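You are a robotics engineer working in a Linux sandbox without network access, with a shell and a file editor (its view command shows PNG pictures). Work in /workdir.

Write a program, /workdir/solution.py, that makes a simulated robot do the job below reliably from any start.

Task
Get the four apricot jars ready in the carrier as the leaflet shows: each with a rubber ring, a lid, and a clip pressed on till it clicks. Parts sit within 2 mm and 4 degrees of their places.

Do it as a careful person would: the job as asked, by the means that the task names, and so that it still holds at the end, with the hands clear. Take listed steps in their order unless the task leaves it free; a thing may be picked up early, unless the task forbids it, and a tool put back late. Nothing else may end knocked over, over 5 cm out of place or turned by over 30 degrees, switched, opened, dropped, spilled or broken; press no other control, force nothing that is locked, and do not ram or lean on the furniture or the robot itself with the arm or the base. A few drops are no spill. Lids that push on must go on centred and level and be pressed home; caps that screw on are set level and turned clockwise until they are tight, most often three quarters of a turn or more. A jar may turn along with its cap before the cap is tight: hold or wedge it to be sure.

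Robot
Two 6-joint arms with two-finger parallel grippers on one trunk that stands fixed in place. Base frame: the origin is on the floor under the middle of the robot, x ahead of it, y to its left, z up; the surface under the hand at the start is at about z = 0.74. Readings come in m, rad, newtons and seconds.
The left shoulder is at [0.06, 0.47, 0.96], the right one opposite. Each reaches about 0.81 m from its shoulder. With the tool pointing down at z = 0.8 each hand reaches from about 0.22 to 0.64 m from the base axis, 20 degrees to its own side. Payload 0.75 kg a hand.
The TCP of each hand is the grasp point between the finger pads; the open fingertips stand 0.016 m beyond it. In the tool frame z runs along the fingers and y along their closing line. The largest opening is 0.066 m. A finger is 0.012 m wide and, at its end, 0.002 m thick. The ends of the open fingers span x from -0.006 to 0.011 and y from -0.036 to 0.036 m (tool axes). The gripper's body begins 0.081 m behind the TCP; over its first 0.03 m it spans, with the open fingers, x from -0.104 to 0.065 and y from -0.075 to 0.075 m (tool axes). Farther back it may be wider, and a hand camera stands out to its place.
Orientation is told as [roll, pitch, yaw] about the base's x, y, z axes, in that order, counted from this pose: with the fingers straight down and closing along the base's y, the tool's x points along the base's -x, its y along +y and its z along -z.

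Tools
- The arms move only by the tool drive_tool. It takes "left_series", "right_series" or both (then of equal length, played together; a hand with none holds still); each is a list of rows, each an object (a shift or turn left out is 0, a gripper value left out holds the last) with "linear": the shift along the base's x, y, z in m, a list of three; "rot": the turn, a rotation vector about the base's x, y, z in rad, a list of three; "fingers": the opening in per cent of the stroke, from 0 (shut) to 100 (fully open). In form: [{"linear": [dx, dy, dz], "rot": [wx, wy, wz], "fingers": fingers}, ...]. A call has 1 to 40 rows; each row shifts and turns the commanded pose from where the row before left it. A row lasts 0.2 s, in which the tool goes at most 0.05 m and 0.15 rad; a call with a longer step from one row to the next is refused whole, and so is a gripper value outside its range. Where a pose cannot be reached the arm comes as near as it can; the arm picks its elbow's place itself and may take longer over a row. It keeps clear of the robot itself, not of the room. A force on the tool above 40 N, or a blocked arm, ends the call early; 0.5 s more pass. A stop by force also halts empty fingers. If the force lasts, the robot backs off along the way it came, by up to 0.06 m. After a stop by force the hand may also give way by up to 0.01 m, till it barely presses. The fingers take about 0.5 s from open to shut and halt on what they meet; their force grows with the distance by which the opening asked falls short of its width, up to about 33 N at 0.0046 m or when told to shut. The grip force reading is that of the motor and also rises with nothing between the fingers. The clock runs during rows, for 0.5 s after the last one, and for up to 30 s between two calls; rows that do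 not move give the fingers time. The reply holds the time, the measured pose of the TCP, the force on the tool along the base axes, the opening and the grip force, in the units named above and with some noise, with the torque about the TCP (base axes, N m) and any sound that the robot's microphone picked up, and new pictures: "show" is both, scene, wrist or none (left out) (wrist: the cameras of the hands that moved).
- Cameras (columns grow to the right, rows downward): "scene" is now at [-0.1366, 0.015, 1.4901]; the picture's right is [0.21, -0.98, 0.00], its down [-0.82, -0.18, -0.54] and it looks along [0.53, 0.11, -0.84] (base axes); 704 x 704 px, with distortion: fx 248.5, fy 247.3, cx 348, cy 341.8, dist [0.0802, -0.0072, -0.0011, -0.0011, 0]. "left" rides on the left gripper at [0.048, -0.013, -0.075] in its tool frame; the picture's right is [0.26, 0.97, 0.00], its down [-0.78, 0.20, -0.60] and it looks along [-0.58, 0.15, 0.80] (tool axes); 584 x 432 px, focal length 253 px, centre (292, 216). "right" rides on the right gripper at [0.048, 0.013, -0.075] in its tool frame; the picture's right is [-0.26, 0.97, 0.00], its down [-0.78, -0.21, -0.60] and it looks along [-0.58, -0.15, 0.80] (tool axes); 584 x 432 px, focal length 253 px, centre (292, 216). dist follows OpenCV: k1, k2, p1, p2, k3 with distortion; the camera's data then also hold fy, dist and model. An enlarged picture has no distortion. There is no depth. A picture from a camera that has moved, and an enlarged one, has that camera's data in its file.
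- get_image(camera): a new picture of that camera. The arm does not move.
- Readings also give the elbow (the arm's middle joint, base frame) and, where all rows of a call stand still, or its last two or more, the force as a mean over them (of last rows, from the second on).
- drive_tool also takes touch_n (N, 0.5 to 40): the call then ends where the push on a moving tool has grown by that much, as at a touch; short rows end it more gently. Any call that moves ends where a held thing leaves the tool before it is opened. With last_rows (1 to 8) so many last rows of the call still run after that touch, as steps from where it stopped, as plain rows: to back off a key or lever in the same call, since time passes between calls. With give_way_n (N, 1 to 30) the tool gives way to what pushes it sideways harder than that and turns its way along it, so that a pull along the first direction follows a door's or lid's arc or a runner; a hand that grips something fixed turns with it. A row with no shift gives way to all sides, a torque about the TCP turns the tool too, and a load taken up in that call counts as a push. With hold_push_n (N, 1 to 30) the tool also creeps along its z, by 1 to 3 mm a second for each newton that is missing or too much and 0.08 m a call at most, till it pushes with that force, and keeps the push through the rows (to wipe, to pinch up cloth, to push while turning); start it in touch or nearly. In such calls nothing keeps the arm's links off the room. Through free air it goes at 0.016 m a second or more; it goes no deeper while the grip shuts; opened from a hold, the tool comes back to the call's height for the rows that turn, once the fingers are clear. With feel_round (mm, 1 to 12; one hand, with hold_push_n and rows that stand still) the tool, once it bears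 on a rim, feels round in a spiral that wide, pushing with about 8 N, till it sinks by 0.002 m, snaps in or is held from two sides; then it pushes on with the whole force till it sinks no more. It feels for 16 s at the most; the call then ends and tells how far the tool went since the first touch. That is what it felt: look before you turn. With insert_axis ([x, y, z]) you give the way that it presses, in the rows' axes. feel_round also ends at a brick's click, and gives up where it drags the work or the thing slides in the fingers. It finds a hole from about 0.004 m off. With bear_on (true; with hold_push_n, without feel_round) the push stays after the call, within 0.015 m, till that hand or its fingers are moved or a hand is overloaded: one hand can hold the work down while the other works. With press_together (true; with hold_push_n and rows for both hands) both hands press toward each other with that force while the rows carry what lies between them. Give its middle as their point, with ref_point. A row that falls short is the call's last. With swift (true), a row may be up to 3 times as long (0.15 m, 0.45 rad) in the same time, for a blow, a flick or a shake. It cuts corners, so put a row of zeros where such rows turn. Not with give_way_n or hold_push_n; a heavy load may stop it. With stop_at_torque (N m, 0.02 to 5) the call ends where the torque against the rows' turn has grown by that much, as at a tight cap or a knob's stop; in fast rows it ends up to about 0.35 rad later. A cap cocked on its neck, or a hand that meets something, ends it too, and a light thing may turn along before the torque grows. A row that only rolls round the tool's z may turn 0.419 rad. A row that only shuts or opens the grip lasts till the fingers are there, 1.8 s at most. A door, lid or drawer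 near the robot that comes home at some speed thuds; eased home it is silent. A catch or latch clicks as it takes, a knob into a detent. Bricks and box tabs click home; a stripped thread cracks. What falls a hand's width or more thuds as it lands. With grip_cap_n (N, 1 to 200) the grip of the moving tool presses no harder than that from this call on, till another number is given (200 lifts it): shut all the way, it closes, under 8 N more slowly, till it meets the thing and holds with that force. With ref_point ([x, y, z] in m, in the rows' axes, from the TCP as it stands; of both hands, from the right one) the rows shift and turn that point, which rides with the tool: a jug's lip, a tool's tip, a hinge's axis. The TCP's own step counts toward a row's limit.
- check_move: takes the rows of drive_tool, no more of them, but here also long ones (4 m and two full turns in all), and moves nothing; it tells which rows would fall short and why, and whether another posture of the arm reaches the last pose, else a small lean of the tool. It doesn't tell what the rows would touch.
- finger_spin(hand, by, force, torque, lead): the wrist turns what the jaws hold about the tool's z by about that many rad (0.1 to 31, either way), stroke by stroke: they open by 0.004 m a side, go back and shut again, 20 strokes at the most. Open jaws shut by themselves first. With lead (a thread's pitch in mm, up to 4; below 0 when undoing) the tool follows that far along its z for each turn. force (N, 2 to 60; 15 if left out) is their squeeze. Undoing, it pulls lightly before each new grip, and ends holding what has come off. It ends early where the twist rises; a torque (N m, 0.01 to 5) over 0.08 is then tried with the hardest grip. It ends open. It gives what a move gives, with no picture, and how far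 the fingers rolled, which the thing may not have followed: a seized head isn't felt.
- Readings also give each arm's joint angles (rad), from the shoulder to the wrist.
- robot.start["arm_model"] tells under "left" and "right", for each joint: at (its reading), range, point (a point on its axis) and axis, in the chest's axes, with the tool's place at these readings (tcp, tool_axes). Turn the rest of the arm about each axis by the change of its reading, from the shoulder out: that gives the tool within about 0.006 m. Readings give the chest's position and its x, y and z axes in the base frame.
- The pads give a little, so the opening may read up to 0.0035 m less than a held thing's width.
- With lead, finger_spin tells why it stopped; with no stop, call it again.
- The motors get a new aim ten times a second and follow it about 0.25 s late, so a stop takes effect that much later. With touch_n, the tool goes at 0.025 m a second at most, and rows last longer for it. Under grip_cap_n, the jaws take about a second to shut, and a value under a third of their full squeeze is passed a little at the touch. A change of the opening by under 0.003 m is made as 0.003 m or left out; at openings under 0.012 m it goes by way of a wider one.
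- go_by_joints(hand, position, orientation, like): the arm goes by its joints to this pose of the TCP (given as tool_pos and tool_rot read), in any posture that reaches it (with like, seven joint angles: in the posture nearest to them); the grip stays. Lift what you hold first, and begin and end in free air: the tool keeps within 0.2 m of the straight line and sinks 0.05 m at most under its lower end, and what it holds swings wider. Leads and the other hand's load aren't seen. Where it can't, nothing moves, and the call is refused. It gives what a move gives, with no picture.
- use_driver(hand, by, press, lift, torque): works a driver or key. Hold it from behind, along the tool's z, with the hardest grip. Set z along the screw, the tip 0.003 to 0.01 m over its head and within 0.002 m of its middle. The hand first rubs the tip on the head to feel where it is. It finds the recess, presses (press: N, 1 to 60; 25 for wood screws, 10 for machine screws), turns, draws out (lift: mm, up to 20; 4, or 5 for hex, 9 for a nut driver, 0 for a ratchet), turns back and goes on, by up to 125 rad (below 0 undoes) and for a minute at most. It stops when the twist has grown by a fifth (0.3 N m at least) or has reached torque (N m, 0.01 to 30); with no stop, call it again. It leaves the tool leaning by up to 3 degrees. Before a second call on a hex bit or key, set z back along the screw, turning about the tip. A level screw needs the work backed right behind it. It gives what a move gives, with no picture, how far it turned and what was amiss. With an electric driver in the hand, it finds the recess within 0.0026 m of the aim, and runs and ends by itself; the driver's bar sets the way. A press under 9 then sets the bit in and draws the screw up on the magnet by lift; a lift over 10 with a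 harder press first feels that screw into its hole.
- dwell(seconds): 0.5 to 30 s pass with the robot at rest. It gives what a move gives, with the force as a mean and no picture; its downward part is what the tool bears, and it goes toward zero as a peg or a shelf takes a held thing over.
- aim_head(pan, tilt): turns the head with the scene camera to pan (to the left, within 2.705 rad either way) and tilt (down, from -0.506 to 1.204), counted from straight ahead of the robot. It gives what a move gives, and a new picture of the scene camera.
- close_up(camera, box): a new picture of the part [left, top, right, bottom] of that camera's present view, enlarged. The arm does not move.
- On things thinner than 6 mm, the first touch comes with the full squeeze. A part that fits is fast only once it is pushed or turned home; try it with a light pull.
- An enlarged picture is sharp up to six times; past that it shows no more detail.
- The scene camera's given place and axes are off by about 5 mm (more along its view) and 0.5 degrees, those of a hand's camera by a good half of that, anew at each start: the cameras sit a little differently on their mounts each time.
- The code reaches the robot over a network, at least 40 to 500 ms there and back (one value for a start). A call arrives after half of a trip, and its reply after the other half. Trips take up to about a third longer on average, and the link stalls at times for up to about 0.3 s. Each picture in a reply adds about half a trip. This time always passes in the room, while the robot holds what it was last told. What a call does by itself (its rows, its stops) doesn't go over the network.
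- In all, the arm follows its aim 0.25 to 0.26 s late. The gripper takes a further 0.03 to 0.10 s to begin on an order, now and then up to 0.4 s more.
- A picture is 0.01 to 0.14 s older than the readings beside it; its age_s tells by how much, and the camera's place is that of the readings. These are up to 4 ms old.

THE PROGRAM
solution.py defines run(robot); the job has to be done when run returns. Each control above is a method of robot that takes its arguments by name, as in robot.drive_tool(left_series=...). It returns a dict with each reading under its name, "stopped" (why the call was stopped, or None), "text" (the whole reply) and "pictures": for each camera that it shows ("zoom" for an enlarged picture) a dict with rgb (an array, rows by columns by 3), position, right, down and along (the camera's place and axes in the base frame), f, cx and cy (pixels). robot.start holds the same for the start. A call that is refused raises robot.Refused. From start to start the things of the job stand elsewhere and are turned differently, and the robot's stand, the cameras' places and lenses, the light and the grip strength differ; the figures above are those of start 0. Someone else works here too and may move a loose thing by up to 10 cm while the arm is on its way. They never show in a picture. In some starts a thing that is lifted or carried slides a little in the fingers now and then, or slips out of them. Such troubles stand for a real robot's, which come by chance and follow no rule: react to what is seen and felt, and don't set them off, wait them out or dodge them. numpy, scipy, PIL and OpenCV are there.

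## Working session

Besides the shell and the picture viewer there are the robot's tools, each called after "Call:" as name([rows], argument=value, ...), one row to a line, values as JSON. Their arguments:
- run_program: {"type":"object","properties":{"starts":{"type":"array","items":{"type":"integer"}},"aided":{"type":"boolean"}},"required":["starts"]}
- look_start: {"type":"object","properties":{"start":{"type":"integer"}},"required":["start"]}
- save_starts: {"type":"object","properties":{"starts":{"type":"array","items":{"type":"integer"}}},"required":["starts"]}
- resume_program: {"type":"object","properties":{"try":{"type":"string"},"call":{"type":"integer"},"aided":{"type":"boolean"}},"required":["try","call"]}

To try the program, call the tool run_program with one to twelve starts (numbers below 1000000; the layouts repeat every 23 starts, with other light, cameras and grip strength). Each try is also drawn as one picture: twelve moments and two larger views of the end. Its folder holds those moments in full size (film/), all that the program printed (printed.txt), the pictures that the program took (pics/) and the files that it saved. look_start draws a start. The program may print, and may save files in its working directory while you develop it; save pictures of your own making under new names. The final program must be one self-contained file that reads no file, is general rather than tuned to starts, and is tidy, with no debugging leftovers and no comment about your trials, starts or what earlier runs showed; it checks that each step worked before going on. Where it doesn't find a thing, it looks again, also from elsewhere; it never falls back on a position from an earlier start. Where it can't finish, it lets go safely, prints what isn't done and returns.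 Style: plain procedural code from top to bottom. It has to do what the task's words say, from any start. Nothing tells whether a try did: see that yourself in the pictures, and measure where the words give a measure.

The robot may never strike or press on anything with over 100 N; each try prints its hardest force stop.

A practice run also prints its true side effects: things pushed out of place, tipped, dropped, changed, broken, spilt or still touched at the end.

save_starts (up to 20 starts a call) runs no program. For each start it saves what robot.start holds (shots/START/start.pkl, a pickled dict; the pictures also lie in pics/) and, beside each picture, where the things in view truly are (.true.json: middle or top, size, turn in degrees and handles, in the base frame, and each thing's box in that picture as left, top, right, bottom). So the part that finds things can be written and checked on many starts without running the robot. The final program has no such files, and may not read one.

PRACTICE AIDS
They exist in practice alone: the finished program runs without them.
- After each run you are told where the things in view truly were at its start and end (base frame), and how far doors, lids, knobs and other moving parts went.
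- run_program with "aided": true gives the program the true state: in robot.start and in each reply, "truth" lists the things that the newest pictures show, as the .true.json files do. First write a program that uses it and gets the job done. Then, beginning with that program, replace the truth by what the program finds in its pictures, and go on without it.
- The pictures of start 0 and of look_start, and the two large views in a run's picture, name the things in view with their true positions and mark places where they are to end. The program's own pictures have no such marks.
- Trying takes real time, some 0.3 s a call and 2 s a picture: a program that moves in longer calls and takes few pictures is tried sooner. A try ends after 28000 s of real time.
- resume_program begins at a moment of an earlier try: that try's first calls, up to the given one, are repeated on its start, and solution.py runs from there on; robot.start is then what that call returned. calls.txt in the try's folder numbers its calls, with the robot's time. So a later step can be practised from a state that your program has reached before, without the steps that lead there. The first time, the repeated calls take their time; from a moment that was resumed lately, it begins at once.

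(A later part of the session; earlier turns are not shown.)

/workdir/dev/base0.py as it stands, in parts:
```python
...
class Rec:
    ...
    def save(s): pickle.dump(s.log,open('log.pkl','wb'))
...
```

Call:
run_program(starts=[138,139,140,141,142,143,144,145,146,147,148,149], aided=false)

```text
start 138: the program ran to its end; ended at 1799 s after 963 calls; force stops 0; side effects: none; picture: runs/054_start138/film.png
truly, at the start (base frame, m): jar carrier middle [0.54, 0.025, 0.764], turned -90.0 degrees; apricot jar middle [0.615, 0.225, 0.798], turned -90.0 degrees; rubber ring middle [0.645, -0.14, 0.761], turned -90.0 degrees; tin lid middle [0.694, -0.31, 0.752], turned 29.0 degrees; apricot jar middle [0.622, 0.485, 0.768], turned -4.0 degrees; rubber ring middle [0.645, -0.215, 0.761], turned -90.0 degrees; tin lid middle [0.573, -0.305, 0.754], turned -90.0 degrees; apricot jar middle [0.525, 0.225, 0.798], turned -90.0 degrees; rubber ring middle [0.573, -0.14, 0.761], turned -90.0 degrees; tin lid middle [0.497, -0.305, 0.754], turned -90.0 degrees; apricot jar middle [0.521, 0.347, 0.798], turned -167.0 degrees; rubber ring middle [0.573, -0.215, 0.761], turned -90.0 degrees; tin lid middle [0.497, -0.225, 0.754], turned -90.0 degrees; spring clip middle [0.42, 0.176, 0.753], turned -91.0 degrees; spring clip middle [0.455, 0.26, 0.767], turned -90.0 degrees; spring clip middle [0.439, 0.386, 0.755], turned -113.0 degrees
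truly, at the end (base frame, m): jar carrier middle [0.54, 0.025, 0.764], turned -90.0 degrees; apricot jar middle [0.495, -0.018, 0.806], turned -119.0 degrees; tin lid middle [0.585, -0.02, 0.854], turned 59.0 degrees; apricot jar middle [0.496, 0.071, 0.806], turned -64.0 degrees; tin lid middle [0.495, -0.019, 0.854], turned 12.0 degrees; apricot jar middle [0.585, -0.02, 0.806], turned 120.0 degrees; tin lid middle [0.586, 0.07, 0.854], turned -136.0 degrees; apricot jar middle [0.586, 0.07, 0.806], turned -66.0 degrees; tin lid middle [0.495, 0.071, 0.854], turned 0.0 degrees; spring clip middle [0.496, 0.071, 0.854], turned 90.0 degrees; spring clip middle [0.586, 0.07, 0.854], turned 90.0 degrees; spring clip middle [0.495, -0.018, 0.854], turned 91.0 degrees; spring clip middle [0.585, -0.02, 0.854], turned 90.0 degrees
All four jars are ready in the carrier.

start 139: the program ran to its end; ended at 1893 s after 912 calls; force stops 0; side effects: none; picture: runs/054_start139/film.png
truly, at the start (base frame, m): jar carrier middle [0.54, -0.025, 0.764], turned -90.0 degrees; apricot jar middle [0.768, 0.247, 0.768], turned -98.0 degrees; rubber ring middle [0.645, -0.19, 0.761], turned -90.0 degrees; tin lid middle [0.656, -0.366, 0.754], turned 5.0 degrees; apricot jar middle [0.546, 0.191, 0.798], turned -89.0 degrees; rubber ring middle [0.645, -0.265, 0.761], turned -90.0 degrees; tin lid middle [0.573, -0.355, 0.754], turned -90.0 degrees; apricot jar middle [0.653, 0.353, 0.798], turned -47.0 degrees; rubber ring middle [0.573, -0.19, 0.761], turned -90.0 degrees; tin lid middle [0.478, -0.388, 0.754], turned 75.0 degrees; apricot jar middle [0.522, 0.285, 0.798], turned -136.0 degrees; rubber ring middle [0.573, -0.265, 0.761],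 turned -90.0 degrees; tin lid middle [0.477, -0.241, 0.754], turned -12.0 degrees; spring clip middle [0.455, 0.135, 0.767], turned -90.0 degrees; spring clip middle [0.405, 0.31, 0.746], turned -84.0 degrees; spring clip middle [0.455, 0.285, 0.767], turned -90.0 degrees
truly, at the end (base frame, m): jar carrier middle [0.54, -0.025, 0.764], turned -90.0 degrees; apricot jar middle [0.495, 0.02, 0.806], turned -79.0 degrees; tin lid middle [0.585, 0.02, 0.854], turned -25.0 degrees; apricot jar middle [0.585, -0.07, 0.806], turned -149.0 degrees; tin lid middle [0.495, -0.07, 0.854], turned 5.0 degrees; apricot jar middle [0.494, -0.07, 0.806], turned -135.0 degrees; tin lid middle [0.495, 0.02, 0.854], turned -149.0 degrees; apricot jar middle [0.585, 0.02, 0.806], turned 165.0 degrees; rubber ring middle [0.495, -0.07, 0.847], turned 2.0 degrees; tin lid middle [0.585, -0.071, 0.854], turned -71.0 degrees; spring clip middle [0.585, 0.02, 0.854], turned -90.0 degrees; spring clip middle [0.585, -0.07, 0.854], turned 90.0 degrees; spring clip middle [0.494, -0.07, 0.854], turned 91.0 degrees; spring clip middle [0.495, 0.02, 0.854], turned 90.0 degrees
Setback: the lid is no longer there
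All four jars are ready in the carrier.

start 140: the program ran to its end; ended at 2051 s after 1023 calls; force stops 0; side effects: none; picture: runs/054_start140/film.png
truly, at the start (base frame, m): jar carrier middle [0.54, 0.075, 0.764], turned -90.0 degrees; apricot jar middle [0.605, 0.538, 0.768], turned 1.0 degrees; rubber ring middle [0.645, -0.09, 0.761], turned -90.0 degrees; tin lid middle [0.678, -0.259, 0.754], turned -23.0 degrees; apricot jar middle [0.615, 0.365, 0.798], turned -90.0 degrees; rubber ring middle [0.645, -0.165, 0.761], turned -90.0 degrees; tin lid middle [0.57, -0.278, 0.754], turned -1.0 degrees; apricot jar middle [0.772, 0.344, 0.768], turned -96.0 degrees; rubber ring middle [0.573, -0.09, 0.761], turned -90.0 degrees; tin lid middle [0.485, -0.271, 0.754], turned -109.0 degrees; apricot jar middle [0.525, 0.365, 0.798], turned -90.0 degrees; rubber ring middle [0.573, -0.165, 0.761], turned -90.0 degrees; tin lid middle [0.428, -0.168, 0.754], turned -120.0 degrees; spring clip middle [0.599, 0.288, 0.755], turned 13.0 degrees; spring clip middle [0.455, 0.31, 0.767], turned -90.0 degrees; spring clip middle [0.397, 0.385, 0.752], turned -18.0 degrees
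truly, at the end (base frame, m): jar carrier middle [0.54, 0.075, 0.764], turned -90.0 degrees; apricot jar middle [0.496, 0.031, 0.806], turned -154.0 degrees; tin lid middle [0.495, 0.121, 0.854], turned 38.0 degrees; apricot jar middle [0.586, 0.12, 0.806], turned 0.0 degrees; tin lid middle [0.496, 0.03, 0.854], turned 88.0 degrees; apricot jar middle [0.496, 0.12, 0.806], turned -169.0 degrees; tin lid middle [0.586, 0.031, 0.854], turned -153.0 degrees; apricot jar middle [0.586, 0.03, 0.806], turned -62.0 degrees; tin lid middle [0.585, 0.121, 0.854], turned 137.0 degrees; spring clip middle [0.496, 0.031, 0.854], turned 90.0 degrees; spring clip middle [0.586, 0.12, 0.854], turned 90.0 degrees; spring clip middle [0.586, 0.03, 0.854], turned 90.0 degrees; spring clip middle [0.496, 0.12, 0.854], turned 91.0 degrees
Setback: stopped in row 5 (left hand): the held thing left the tool; the commanded pose is now the measured one
Setback: stopped in row 9 (right hand): the held thing left the tool; the commanded pose is now the measured one
All four jars are ready in the carrier.

start 141: the program ran to its end; ended at 1990 s after 896 calls; force stops 0; side effects: none; picture: runs/054_start141/film.png
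truly, at the start (base frame, m): jar carrier middle [0.54, 0.025, 0.764], turned -90.0 degrees; apricot jar middle [0.614, 0.271, 0.798], turned 31.0 degrees; rubber ring middle [0.645, -0.14, 0.761], turned -90.0 degrees; tin lid middle [0.698, -0.31, 0.752], turned 109.0 degrees; apricot jar middle [0.644, 0.359, 0.798], turned 103.0 degrees; rubber ring middle [0.645, -0.215, 0.761], turned -90.0 degrees; tin lid middle [0.416, -0.2, 0.752], turned 23.0 degrees; apricot jar middle [0.525, 0.225, 0.798], turned -90.0 degrees; rubber ring middle [0.573, -0.14, 0.761], turned -90.0 degrees; tin lid middle [0.555, -0.313, 0.754], turned 61.0 degrees; apricot jar middle [0.513, 0.479, 0.768], turned 3.0 degrees; rubber ring middle [0.573, -0.215, 0.761], turned -90.0 degrees; tin lid middle [0.497, -0.225, 0.754], turned -90.0 degrees; spring clip middle [0.455, 0.185, 0.767], turned -90.0 degrees; spring clip middle [0.402, 0.31, 0.751], turned -23.0 degrees; spring clip middle [0.426, 0.375, 0.755], turned 25.0 degrees
truly, at the end (base frame, m): jar carrier middle [0.54, 0.025, 0.764], turned -90.0 degrees; apricot jar middle [0.585, 0.069, 0.806], turned 46.0 degrees; tin lid middle [0.585, 0.069, 0.854], turned 168.0 degrees; apricot jar middle [0.585, -0.022, 0.806], turned 44.0 degrees; tin lid middle [0.585, -0.021, 0.854], turned -124.0 degrees; apricot jar middle [0.495, 0.069, 0.806], turned -42.0 degrees; tin lid middle [0.495, -0.021, 0.854], turned 16.0 degrees; apricot jar middle [0.495, -0.021, 0.806], turned -137.0 degrees; tin lid middle [0.495, 0.069, 0.854], turned -16.0 degrees; spring clip middle [0.585, 0.069, 0.854], turned -90.0 degrees; spring clip middle [0.495, 0.069, 0.854], turned 90.0 degrees; spring clip middle [0.495, -0.021, 0.854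], turned 91.0 degrees; spring clip middle [0.585, -0.022, 0.854], turned -90.0 degrees
Setback: stopped in row 5 (left hand): the held thing left the tool; the commanded pose is now the measured one
Setback: the jar is not seen in the hand
All four jars are ready in the carrier.

start 142: the program ran to its end; ended at 1793 s after 917 calls; force stops 0; side effects: none; picture: runs/054_start142/film.png
truly, at the start (base frame, m): jar carrier middle [0.54, -0.025, 0.764], turned -90.0 degrees; apricot jar middle [0.615, 0.207, 0.798], turned -118.0 degrees; rubber ring middle [0.645, -0.19, 0.761], turned -90.0 degrees; tin lid middle [0.614, -0.338, 0.754], turned 175.0 degrees; apricot jar middle [0.763, 0.301, 0.768], turned 90.0 degrees; rubber ring middle [0.645, -0.265, 0.761], turned -90.0 degrees; tin lid middle [0.409, -0.302, 0.751], turned 73.0 degrees; apricot jar middle [0.525, 0.175, 0.798], turned -90.0 degrees; rubber ring middle [0.573, -0.19, 0.761], turned -90.0 degrees; tin lid middle [0.497, -0.355, 0.754], turned -90.0 degrees; apricot jar middle [0.52, 0.301, 0.798], turned 52.0 degrees; rubber ring middle [0.573, -0.265, 0.761], turned -90.0 degrees; tin lid middle [0.497, -0.275, 0.754], turned -90.0 degrees; spring clip middle [0.455, 0.135, 0.767], turned -90.0 degrees; spring clip middle [0.354, 0.221, 0.746], turned -89.0 degrees; spring clip middle [0.431, 0.323, 0.755], turned 28.0 degrees
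truly, at the end (base frame, m): jar carrier middle [0.54, -0.025, 0.764], turned -90.0 degrees; apricot jar middle [0.585, 0.02, 0.806], turned -88.0 degrees; rubber ring middle [0.495, 0.019, 0.847], turned -19.0 degrees; tin lid middle [0.585, -0.071, 0.854], turned -128.0 degrees; apricot jar middle [0.495, 0.019, 0.806], turned 11.0 degrees; tin lid middle [0.494, -0.07, 0.854], turned -106.0 degrees; apricot jar middle [0.494, -0.07, 0.806], turned -15.0 degrees; tin lid middle [0.585, 0.02, 0.854], turned -16.0 degrees; apricot jar middle [0.585, -0.071, 0.806], turned -86.0 degrees; tin lid middle [0.495, 0.02, 0.854], turned 10.0 degrees; spring clip middle [0.495, 0.019, 0.854], turned -90.0 degrees; spring clip middle [0.494, -0.07, 0.854], turned 91.0 degrees; spring clip middle [0.585, 0.02, 0.854], turned 90.0 degrees; spring clip middle [0.585, -0.071, 0.854], turned -92.0 degrees
All four jars are ready in the carrier.

start 143: the program ran to its end; ended at 2019 s after 962 calls; force stops 0; side effects: none; picture: runs/054_start143/film.png
truly, at the start (base frame, m): jar carrier middle [0.54, 0.025, 0.764], turned -90.0 degrees; apricot jar middle [0.676, 0.302, 0.798], turned 141.0 degrees; rubber ring middle [0.645, -0.14, 0.761], turned -90.0 degrees; tin lid middle [0.668, -0.293, 0.754], turned -115.0 degrees; apricot jar middle [0.559, 0.319, 0.798], turned 167.0 degrees; rubber ring middle [0.645, -0.215, 0.761], turned -90.0 degrees; tin lid middle [0.573, -0.305, 0.754], turned -90.0 degrees; apricot jar middle [0.525, 0.225, 0.798], turned -90.0 degrees; rubber ring middle [0.573, -0.14, 0.761], turned -90.0 degrees; tin lid middle [0.497, -0.305, 0.754], turned -90.0 degrees; apricot jar middle [0.639, 0.486, 0.769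], turned 177.0 degrees; rubber ring middle [0.573, -0.215, 0.761], turned -90.0 degrees; tin lid middle [0.419, -0.207, 0.753], turned 116.0 degrees; spring clip middle [0.454, 0.234, 0.755], turned 32.0 degrees; spring clip middle [0.305, 0.216, 0.746], turned -168.0 degrees; spring clip middle [0.474, 0.346, 0.755], turned 99.0 degrees
truly, at the end (base frame, m): jar carrier middle [0.54, 0.026, 0.764], turned -90.0 degrees; apricot jar middle [0.494, -0.02, 0.806], turned 157.0 degrees; tin lid middle [0.495, 0.071, 0.854], turned -27.0 degrees; apricot jar middle [0.585, -0.019, 0.806], turned 137.0 degrees; tin lid middle [0.494, -0.02, 0.854], turned -16.0 degrees; apricot jar middle [0.586, 0.07, 0.806], turned -136.0 degrees; tin lid middle [0.585, 0.071, 0.854], turned -135.0 degrees; apricot jar middle [0.495, 0.071, 0.806], turned 80.0 degrees; tin lid middle [0.585, -0.019, 0.854], turned -49.0 degrees; spring clip middle [0.586, 0.07, 0.854], turned 90.0 degrees; spring clip middle [0.495, 0.071, 0.854], turned 89.0 degrees; spring clip middle [0.494, -0.02, 0.854], turned 90.0 degrees; spring clip middle [0.585, -0.019, 0.854], turned -90.0 degrees
All four jars are ready in the carrier.

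start 144: the program ran to its end; ended at 1985 s after 924 calls; force stops 0; side effects: none; picture: runs/054_start144/film.png
truly, at the start (base frame, m): jar carrier middle [0.54, 0.025, 0.764], turned -90.0 degrees; apricot jar middle [0.612, 0.236, 0.798], turned -2.0 degrees; rubber ring middle [0.645, -0.14, 0.761], turned -90.0 degrees; tin lid middle [0.691, -0.298, 0.753], turned -84.0 degrees; apricot jar middle [0.657, 0.36, 0.798], turned 112.0 degrees; rubber ring middle [0.645, -0.215, 0.761], turned -90.0 degrees; tin lid middle [0.573, -0.305, 0.754], turned -90.0 degrees; apricot jar middle [0.525, 0.225, 0.798], turned -90.0 degrees; rubber ring middle [0.573, -0.14, 0.761], turned -90.0 degrees; tin lid middle [0.497, -0.305, 0.754], turned -90.0 degrees; apricot jar middle [0.553, 0.348, 0.798], turned -104.0 degrees; rubber ring middle [0.573, -0.215, 0.761], turned -90.0 degrees; tin lid middle [0.44, -0.212, 0.754], turned -81.0 degrees; spring clip middle [0.455, 0.185, 0.767], turned -90.0 degrees; spring clip middle [0.455, 0.26, 0.767], turned -90.0 degrees; spring clip middle [0.487, 0.388, 0.755], turned -72.0 degrees
truly, at the end (base frame, m): jar carrier middle [0.54, 0.025, 0.764], turned -90.0 degrees; apricot jar middle [0.496, 0.069, 0.806], turned -112.0 degrees; tin lid middle [0.585, -0.02, 0.854], turned -25.0 degrees; apricot jar middle [0.584, 0.07, 0.806], turned 142.0 degrees; tin lid middle [0.585, 0.07, 0.854], turned -1.0 degrees; apricot jar middle [0.495, -0.02, 0.806], turned -30.0 degrees; tin lid middle [0.496, 0.069, 0.854], turned -135.0 degrees; apricot jar middle [0.585, -0.02, 0.806], turned 131.0 degrees; tin lid middle [0.495, -0.02, 0.854], turned 160.0 degrees; spring clip middle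 [0.496, 0.069, 0.854], turned -90.0 degrees; spring clip middle [0.584, 0.07, 0.854], turned 90.0 degrees; spring clip middle [0.495, -0.02, 0.854], turned 90.0 degrees; spring clip middle [0.585, -0.02, 0.854], turned 90.0 degrees
Setback: stopped in row 14 (left hand): the held thing left the tool; the commanded pose is now the measured one
Setback: the jar is not where it seemed to be
Setback: the lid is not where it seemed to be
All four jars are ready in the carrier.

start 145: the program ran to its end; ended at 1965 s after 910 calls; force stops 0; side effects: none; picture: runs/054_start145/film.png
truly, at the start (base frame, m): jar carrier middle [0.54, 0.025, 0.764], turned -90.0 degrees; apricot jar middle [0.615, 0.225, 0.798], turned -90.0 degrees; rubber ring middle [0.645, -0.14, 0.761], turned -90.0 degrees; tin lid middle [0.645, -0.305, 0.754], turned -90.0 degrees; apricot jar middle [0.613, 0.392, 0.798], turned -176.0 degrees; rubber ring middle [0.645, -0.215, 0.761], turned -90.0 degrees; tin lid middle [0.573, -0.305, 0.754], turned -90.0 degrees; apricot jar middle [0.525, 0.225, 0.798], turned -90.0 degrees; rubber ring middle [0.573, -0.14, 0.761], turned -90.0 degrees; tin lid middle [0.497, -0.305, 0.754], turned -90.0 degrees; apricot jar middle [0.523, 0.481, 0.768], turned 2.0 degrees; rubber ring middle [0.573, -0.215, 0.761], turned -90.0 degrees; tin lid middle [0.415, -0.194, 0.752], turned -166.0 degrees; spring clip middle [0.455, 0.185, 0.767], turned -90.0 degrees; spring clip middle [0.463, 0.292, 0.755], turned 173.0 degrees; spring clip middle [0.421, 0.39, 0.753], turned -66.0 degrees
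truly, at the end (base frame, m): jar carrier middle [0.54, 0.025, 0.764], turned -90.0 degrees; apricot jar middle [0.495, -0.02, 0.806], turned 164.0 degrees; tin lid middle [0.495, -0.02, 0.854], turned 29.0 degrees; apricot jar middle [0.586, -0.02, 0.806], turned -100.0 degrees; tin lid middle [0.496, 0.071, 0.854], turned 31.0 degrees; apricot jar middle [0.585, 0.071, 0.806], turned -44.0 degrees; tin lid middle [0.585, 0.071, 0.854], turned 1.0 degrees; apricot jar middle [0.495, 0.071, 0.806], turned -79.0 degrees; tin lid middle [0.585, -0.02, 0.854], turned 88.0 degrees; spring clip middle [0.495, -0.02, 0.854], turned -90.0 degrees; spring clip middle [0.585, 0.071, 0.854], turned 90.0 degrees; spring clip middle [0.495, 0.071, 0.854], turned 90.0 degrees; spring clip middle [0.586, -0.02, 0.854], turned 89.0 degrees
Setback: the clip is not seen in the hand
All four jars are ready in the carrier.

start 146: the program ran to its end; ended at 1898 s after 968 calls; force stops 0; side effects: none; picture: runs/054_start146/film.png
truly, at the start (base frame, m): jar carrier middle [0.54, 0.025, 0.764], turned -90.0 degrees; apricot jar middle [0.53, 0.314, 0.798], turned -62.0 degrees; rubber ring middle [0.645, -0.14, 0.761], turned -90.0 degrees; tin lid middle [0.645, -0.305, 0.754], turned -90.0 degrees; apricot jar middle [0.64, 0.225, 0.798], turned 49.0 degrees; rubber ring middle [0.645, -0.215, 0.761], turned -90.0 degrees; tin lid middle [0.573, -0.305, 0.754], turned -90.0 degrees; apricot jar middle [0.525, 0.225, 0.798], turned -90.0 degrees; rubber ring middle [0.573, -0.14, 0.761], turned -90.0 degrees; tin lid middle [0.497, -0.305, 0.754], turned -90.0 degrees; apricot jar middle [0.656, 0.477, 0.769], turned -5.0 degrees; rubber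 ring middle [0.573, -0.215, 0.761], turned -90.0 degrees; tin lid middle [0.473, -0.22, 0.754], turned -79.0 degrees; spring clip middle [0.552, 0.418, 0.752], turned 11.0 degrees; spring clip middle [0.395, 0.317, 0.755], turned -119.0 degrees; spring clip middle [0.407, 0.235, 0.753], turned 42.0 degrees
truly, at the end (base frame, m): jar carrier middle [0.54, 0.025, 0.764], turned -90.0 degrees; apricot jar middle [0.585, -0.02, 0.806], turned -121.0 degrees; tin lid middle [0.495, -0.02, 0.854], turned -15.0 degrees; apricot jar middle [0.495, -0.021, 0.806], turned -42.0 degrees; tin lid middle [0.496, 0.07, 0.854], turned 30.0 degrees; apricot jar middle [0.585, 0.07, 0.806], turned -140.0 degrees; tin lid middle [0.585, 0.071, 0.854], turned -135.0 degrees; apricot jar middle [0.495, 0.07, 0.806], turned -60.0 degrees; tin lid middle [0.584, -0.02, 0.854], turned 43.0 degrees; spring clip middle [0.585, 0.07, 0.854], turned 90.0 degrees; spring clip middle [0.495, 0.07, 0.854], turned 89.0 degrees; spring clip middle [0.495, -0.021, 0.854], turned 90.0 degrees; spring clip middle [0.585, -0.02, 0.854], turned 90.0 degrees
Setback: the fingers missed the clip
All four jars are ready in the carrier.

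start 147: the program ran to its end; ended at 1797 s after 957 calls; force stops 0; side effects: none; picture: runs/054_start147/film.png
truly, at the start (base frame, m): jar carrier middle [0.54, 0.125, 0.764], turned -90.0 degrees; apricot jar middle [0.615, 0.325, 0.798], turned -90.0 degrees; rubber ring middle [0.645, -0.04, 0.761], turned -90.0 degrees; tin lid middle [0.645, -0.205, 0.754], turned -90.0 degrees; apricot jar middle [0.681, 0.474, 0.798], turned 107.0 degrees; rubber ring middle [0.645, -0.115, 0.761], turned -90.0 degrees; tin lid middle [0.573, -0.205, 0.754], turned -90.0 degrees; apricot jar middle [0.525, 0.325, 0.798], turned -90.0 degrees; rubber ring middle [0.573, -0.04, 0.761], turned -90.0 degrees; tin lid middle [0.497, -0.205, 0.754], turned -90.0 degrees; apricot jar middle [0.532, 0.501, 0.798], turned 97.0 degrees; rubber ring middle [0.573, -0.115, 0.761], turned -90.0 degrees; tin lid middle [0.411, -0.141, 0.751], turned -116.0 degrees; spring clip middle [0.408, 0.321, 0.752], turned -29.0 degrees; spring clip middle [0.4, 0.498, 0.746], turned -92.0 degrees; spring clip middle [0.465, 0.399, 0.755], turned -173.0 degrees
truly, at the end (base frame, m): jar carrier middle [0.54, 0.125, 0.764], turned -90.0 degrees; apricot jar middle [0.586, 0.17, 0.806], turned -149.0 degrees; tin lid middle [0.496, 0.08, 0.854], turned 0.0 degrees; apricot jar middle [0.496, 0.171, 0.806], turned 62.0 degrees; tin lid middle [0.496, 0.17, 0.854], turned -167.0 degrees; apricot jar middle [0.585, 0.081, 0.806], turned 162.0 degrees; tin lid middle [0.585, 0.171, 0.854], turned 47.0 degrees; apricot jar middle [0.496, 0.08, 0.806], turned 171.0 degrees; tin lid middle [0.586, 0.081, 0.854], turned -59.0 degrees; spring clip middle [0.496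, 0.08, 0.854], turned 90.0 degrees; spring clip middle [0.496, 0.171, 0.854], turned 90.0 degrees; spring clip middle [0.585, 0.081, 0.854], turned 89.0 degrees; spring clip middle [0.586, 0.17, 0.854], turned 90.0 degrees
Setback: the clip is no longer there
All four jars are ready in the carrier.

start 148: the program ran to its end; ended at 1735 s after 906 calls; force stops 0; side effects: none; picture: runs/054_start148/film.png
truly, at the start (base frame, m): jar carrier middle [0.54, 0.025, 0.764], turned -90.0 degrees; apricot jar middle [0.763, 0.336, 0.768], turned -90.0 degrees; rubber ring middle [0.645, -0.14, 0.761], turned -90.0 degrees; tin lid middle [0.687, -0.291, 0.754], turned 3.0 degrees; apricot jar middle [0.603, 0.313, 0.798], turned -164.0 degrees; rubber ring middle [0.645, -0.215, 0.761], turned -90.0 degrees; tin lid middle [0.608, -0.309, 0.754], turned 70.0 degrees; apricot jar middle [0.525, 0.225, 0.798], turned -90.0 degrees; rubber ring middle [0.573, -0.14, 0.761], turned -90.0 degrees; tin lid middle [0.497, -0.305, 0.754], turned -90.0 degrees; apricot jar middle [0.525, 0.315, 0.798], turned -90.0 degrees; rubber ring middle [0.573, -0.215, 0.761], turned -90.0 degrees; tin lid middle [0.415, -0.212, 0.752], turned -11.0 degrees; spring clip middle [0.455, 0.185, 0.767], turned -90.0 degrees; spring clip middle [0.398, 0.359, 0.746], turned -89.0 degrees; spring clip middle [0.485, 0.397, 0.755], turned 167.0 degrees
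truly, at the end (base frame, m): jar carrier middle [0.54, 0.025, 0.764], turned -90.0 degrees; apricot jar middle [0.496, 0.07, 0.806], turned -60.0 degrees; tin lid middle [0.585, -0.02, 0.854], turned 19.0 degrees; apricot jar middle [0.585, -0.02, 0.806], turned -104.0 degrees; tin lid middle [0.495, -0.02, 0.854], turned 100.0 degrees; apricot jar middle [0.496, -0.021, 0.806], turned -43.0 degrees; tin lid middle [0.496, 0.07, 0.854], turned -153.0 degrees; apricot jar middle [0.585, 0.07, 0.806], turned -61.0 degrees; tin lid middle [0.585, 0.07, 0.854], turned -122.0 degrees; spring clip middle [0.585, 0.07, 0.854], turned -91.0 degrees; spring clip middle [0.496, -0.021, 0.854], turned 90.0 degrees; spring clip middle [0.585, -0.02, 0.854], turned 90.0 degrees; spring clip middle [0.496, 0.07, 0.854], turned 89.0 degrees
All four jars are ready in the carrier.

start 149: the program ran to its end; ended at 1746 s after 922 calls; force stops 0; side effects: none; picture: runs/054_start149/film.png
truly, at the start (base frame, m): jar carrier middle [0.54, 0.025, 0.764], turned -90.0 degrees; apricot jar middle [0.771, 0.311, 0.768], turned -88.0 degrees; rubber ring middle [0.645, -0.14, 0.761], turned -90.0 degrees; tin lid middle [0.645, -0.305, 0.754], turned -90.0 degrees; apricot jar middle [0.654, 0.401, 0.798], turned -85.0 degrees; rubber ring middle [0.645, -0.215, 0.761], turned -90.0 degrees; tin lid middle [0.573, -0.305, 0.754], turned -90.0 degrees; apricot jar middle [0.57, 0.491, 0.768], turned -3.0 degrees; rubber ring middle [0.573, -0.14, 0.761], turned -90.0 degrees; tin lid middle [0.497, -0.305, 0.754], turned -90.0 degrees; apricot jar middle [0.525, 0.315, 0.798], turned -90.0 degrees; rubber ring middle [0.573, -0.215, 0.761],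 turned -90.0 degrees; tin lid middle [0.416, -0.21, 0.752], turned -115.0 degrees; spring clip middle [0.523, 0.237, 0.755], turned 111.0 degrees; spring clip middle [0.417, 0.393, 0.753], turned -14.0 degrees; spring clip middle [0.455, 0.335, 0.767], turned -90.0 degrees
truly, at the end (base frame, m): jar carrier middle [0.54, 0.025, 0.764], turned -90.0 degrees; apricot jar middle [0.496, 0.07, 0.806], turned -10.0 degrees; tin lid middle [0.496, 0.07, 0.854], turned 17.0 degrees; apricot jar middle [0.586, 0.071, 0.806], turned -162.0 degrees; tin lid middle [0.586, 0.071, 0.854], turned -12.0 degrees; apricot jar middle [0.495, -0.02, 0.806], turned -36.0 degrees; tin lid middle [0.495, -0.02, 0.854], turned 164.0 degrees; apricot jar middle [0.585, -0.019, 0.806], turned -41.0 degrees; tin lid middle [0.585, -0.019, 0.854], turned 97.0 degrees; spring clip middle [0.496, 0.07, 0.854], turned 90.0 degrees; spring clip middle [0.495, -0.02, 0.854], turned 90.0 degrees; spring clip middle [0.586, 0.071, 0.854], turned 90.0 degrees; spring clip middle [0.585, -0.019, 0.854], turned 90.0 degrees
Setback: stopped in row 11 (left hand): the held thing left the tool; the commanded pose is now the measured one
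All four jars are ready in the carrier.
```

```bash
cd /workdir && cmp solution.py final_v3.py && echo same; ls runs/054_start141 runs/054_start141/film; cat runs/054_start141/printed.txt; tail -5 runs/054_start141/calls.txt; ls runs/054_start141/pics | tail -8
```

```text
same
runs/054_start141:
calls.txt
film
film.png
pics
printed.txt
solution.py

runs/054_start141/film:
00_0s.png
01_68s.png
02_114s.png
03_196s.png
04_316s.png
05_454s.png
06_714s.png
07_929s.png
08_1151s.png
09_1416s.png
10_1658s.png
11_1990s.png
Setback: stopped in row 5 (left hand): the held thing left the tool; the commanded pose is now the measured one
Setback: the jar is not seen in the hand
All four jars are ready in the carrier.
892 1984.5 s close_up
893 1989.5 s drive_tool
894 1989.7 s close_up
895 1990.0 s close_up
896 1990.2 s close_up
954_zoom.json
954_zoom.png
956_zoom.json
956_zoom.png
957_zoom.json
957_zoom.png
958_zoom.json
958_zoom.png
```

View /workdir/runs/054_start141/film.png

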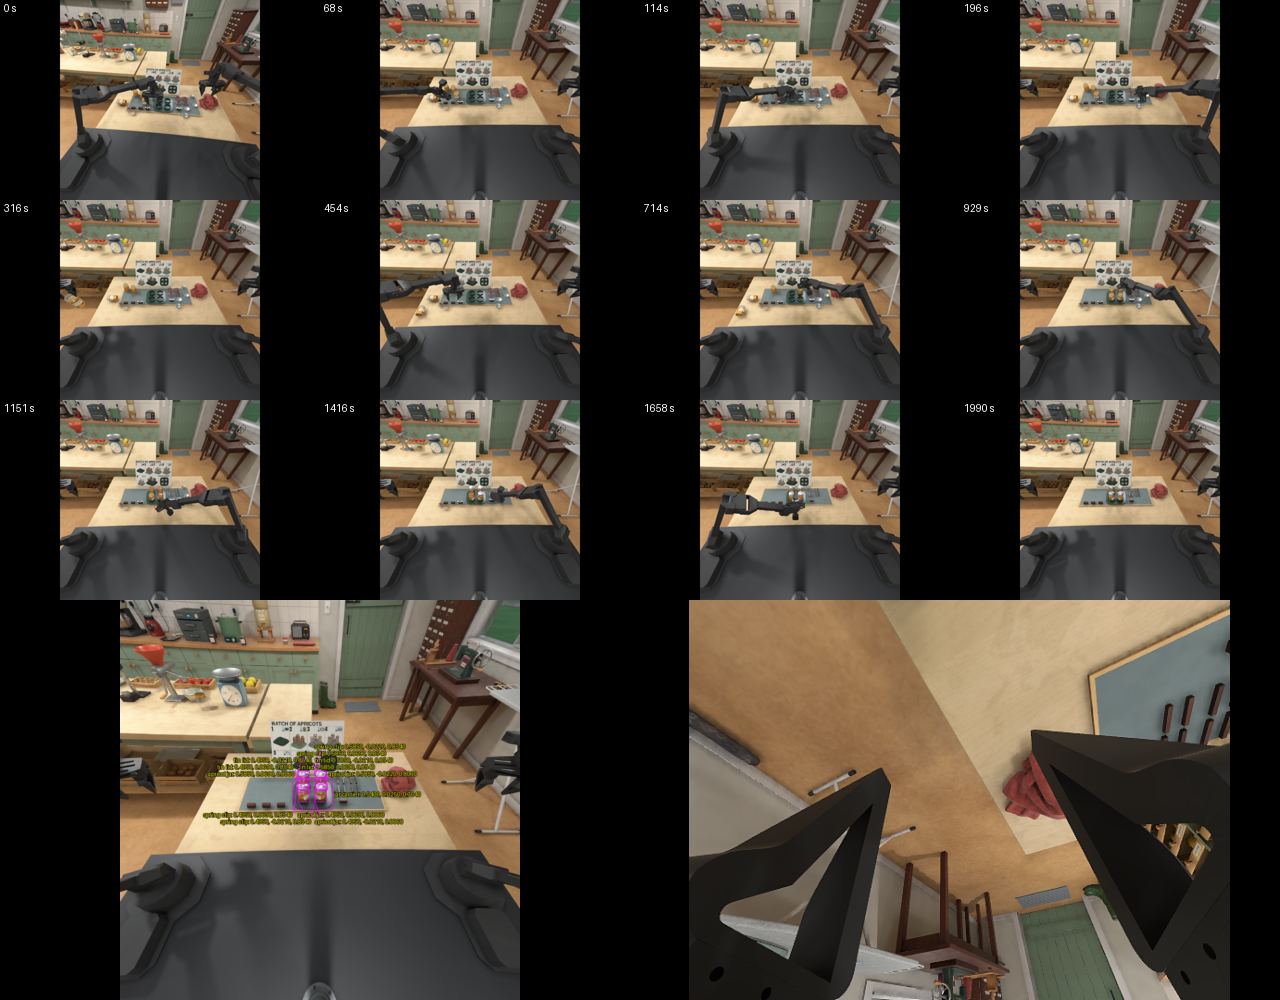

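View /workdir/runs/054_start138/film.png

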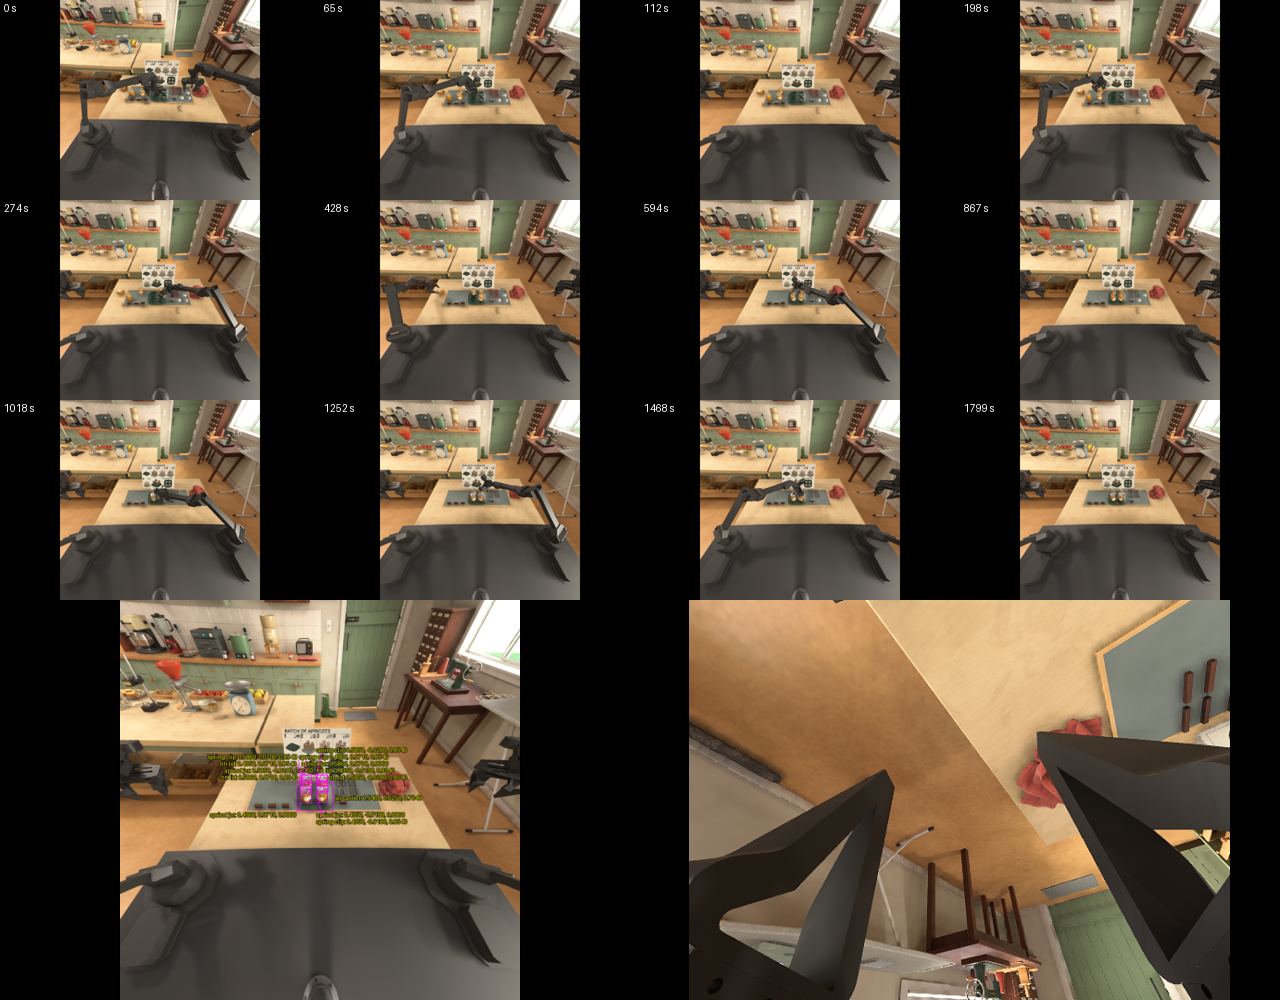

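```bash
cd /workdir && cat dev/peek.py; echo ------; for s in 138 141; do tail -12 runs/054_start$s/calls.txt; ls runs/054_start$s/pics/*.png | tail -8; done
python3 - <<'E'
from PIL import Image, ImageDraw
import glob, re
tiles=[]
for s in range(138,150):
    fs=sorted(glob.glob(f'/workdir/runs/054_start{s}/pics/*_zoom.png'), key=lambda f:int(re.search(r'/(\d+)_',f[f.rfind('/pics'):][5:]).group(1)))
    for f in fs[-3:]:
        im=Image.open(f).convert('RGB'); im.thumbnail((250,250))
        ImageDraw.Draw(im).text((3,3),f'{s} {f.split("/")[-1]}',fill=(255,255,0))
        tiles.append(im)
C=6
sheet=Image.new('RGB',(250*C,250*((len(tiles)+C-1)//C)))
for i,t in enumerate(tiles): sheet.paste(t,(250*(i%C),250*(i//C)))
sheet.save('/tmp/a.png')
E
```

```text
def run(robot):
    print({k: v for k, v in robot.start.items() if k not in ("pictures", "arm_model", "text", "truth")})
    r = robot.get_image(camera="right")
    r = robot.close_up(camera="scene", box=[290, 250, 430, 390])
------
952 1782.7 s drive_tool
953 1784.6 s drive_tool
954 1786.6 s drive_tool
955 1787.6 s drive_tool
956 1788.7 s drive_tool
957 1790.8 s drive_tool
958 1793.7 s drive_tool
959 1793.7 s close_up
960 1798.7 s drive_tool
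961 1798.8 s close_up
962 1798.8 s close_up
963 1798.9 s close_up
runs/054_start138/pics/966_zoom.png
runs/054_start138/pics/968_zoom.png
runs/054_start138/pics/969_zoom.png
runs/054_start138/pics/970_zoom.png
runs/054_start138/pics/992_zoom.png
runs/054_start138/pics/994_zoom.png
runs/054_start138/pics/995_zoom.png
runs/054_start138/pics/996_zoom.png
885 1973.1 s drive_tool
886 1975.2 s drive_tool
887 1977.3 s drive_tool
888 1978.4 s drive_tool
889 1979.7 s drive_tool
890 1982.0 s drive_tool
891 1984.3 s drive_tool
892 1984.5 s close_up
893 1989.5 s drive_tool
894 1989.7 s close_up
895 1990.0 s close_up
896 1990.2 s close_up
runs/054_start141/pics/929_zoom.png
runs/054_start141/pics/931_zoom.png
runs/054_start141/pics/932_zoom.png
runs/054_start141/pics/933_zoom.png
runs/054_start141/pics/954_zoom.png
runs/054_start141/pics/956_zoom.png
runs/054_start141/pics/957_zoom.png
runs/054_start141/pics/958_zoom.png
```

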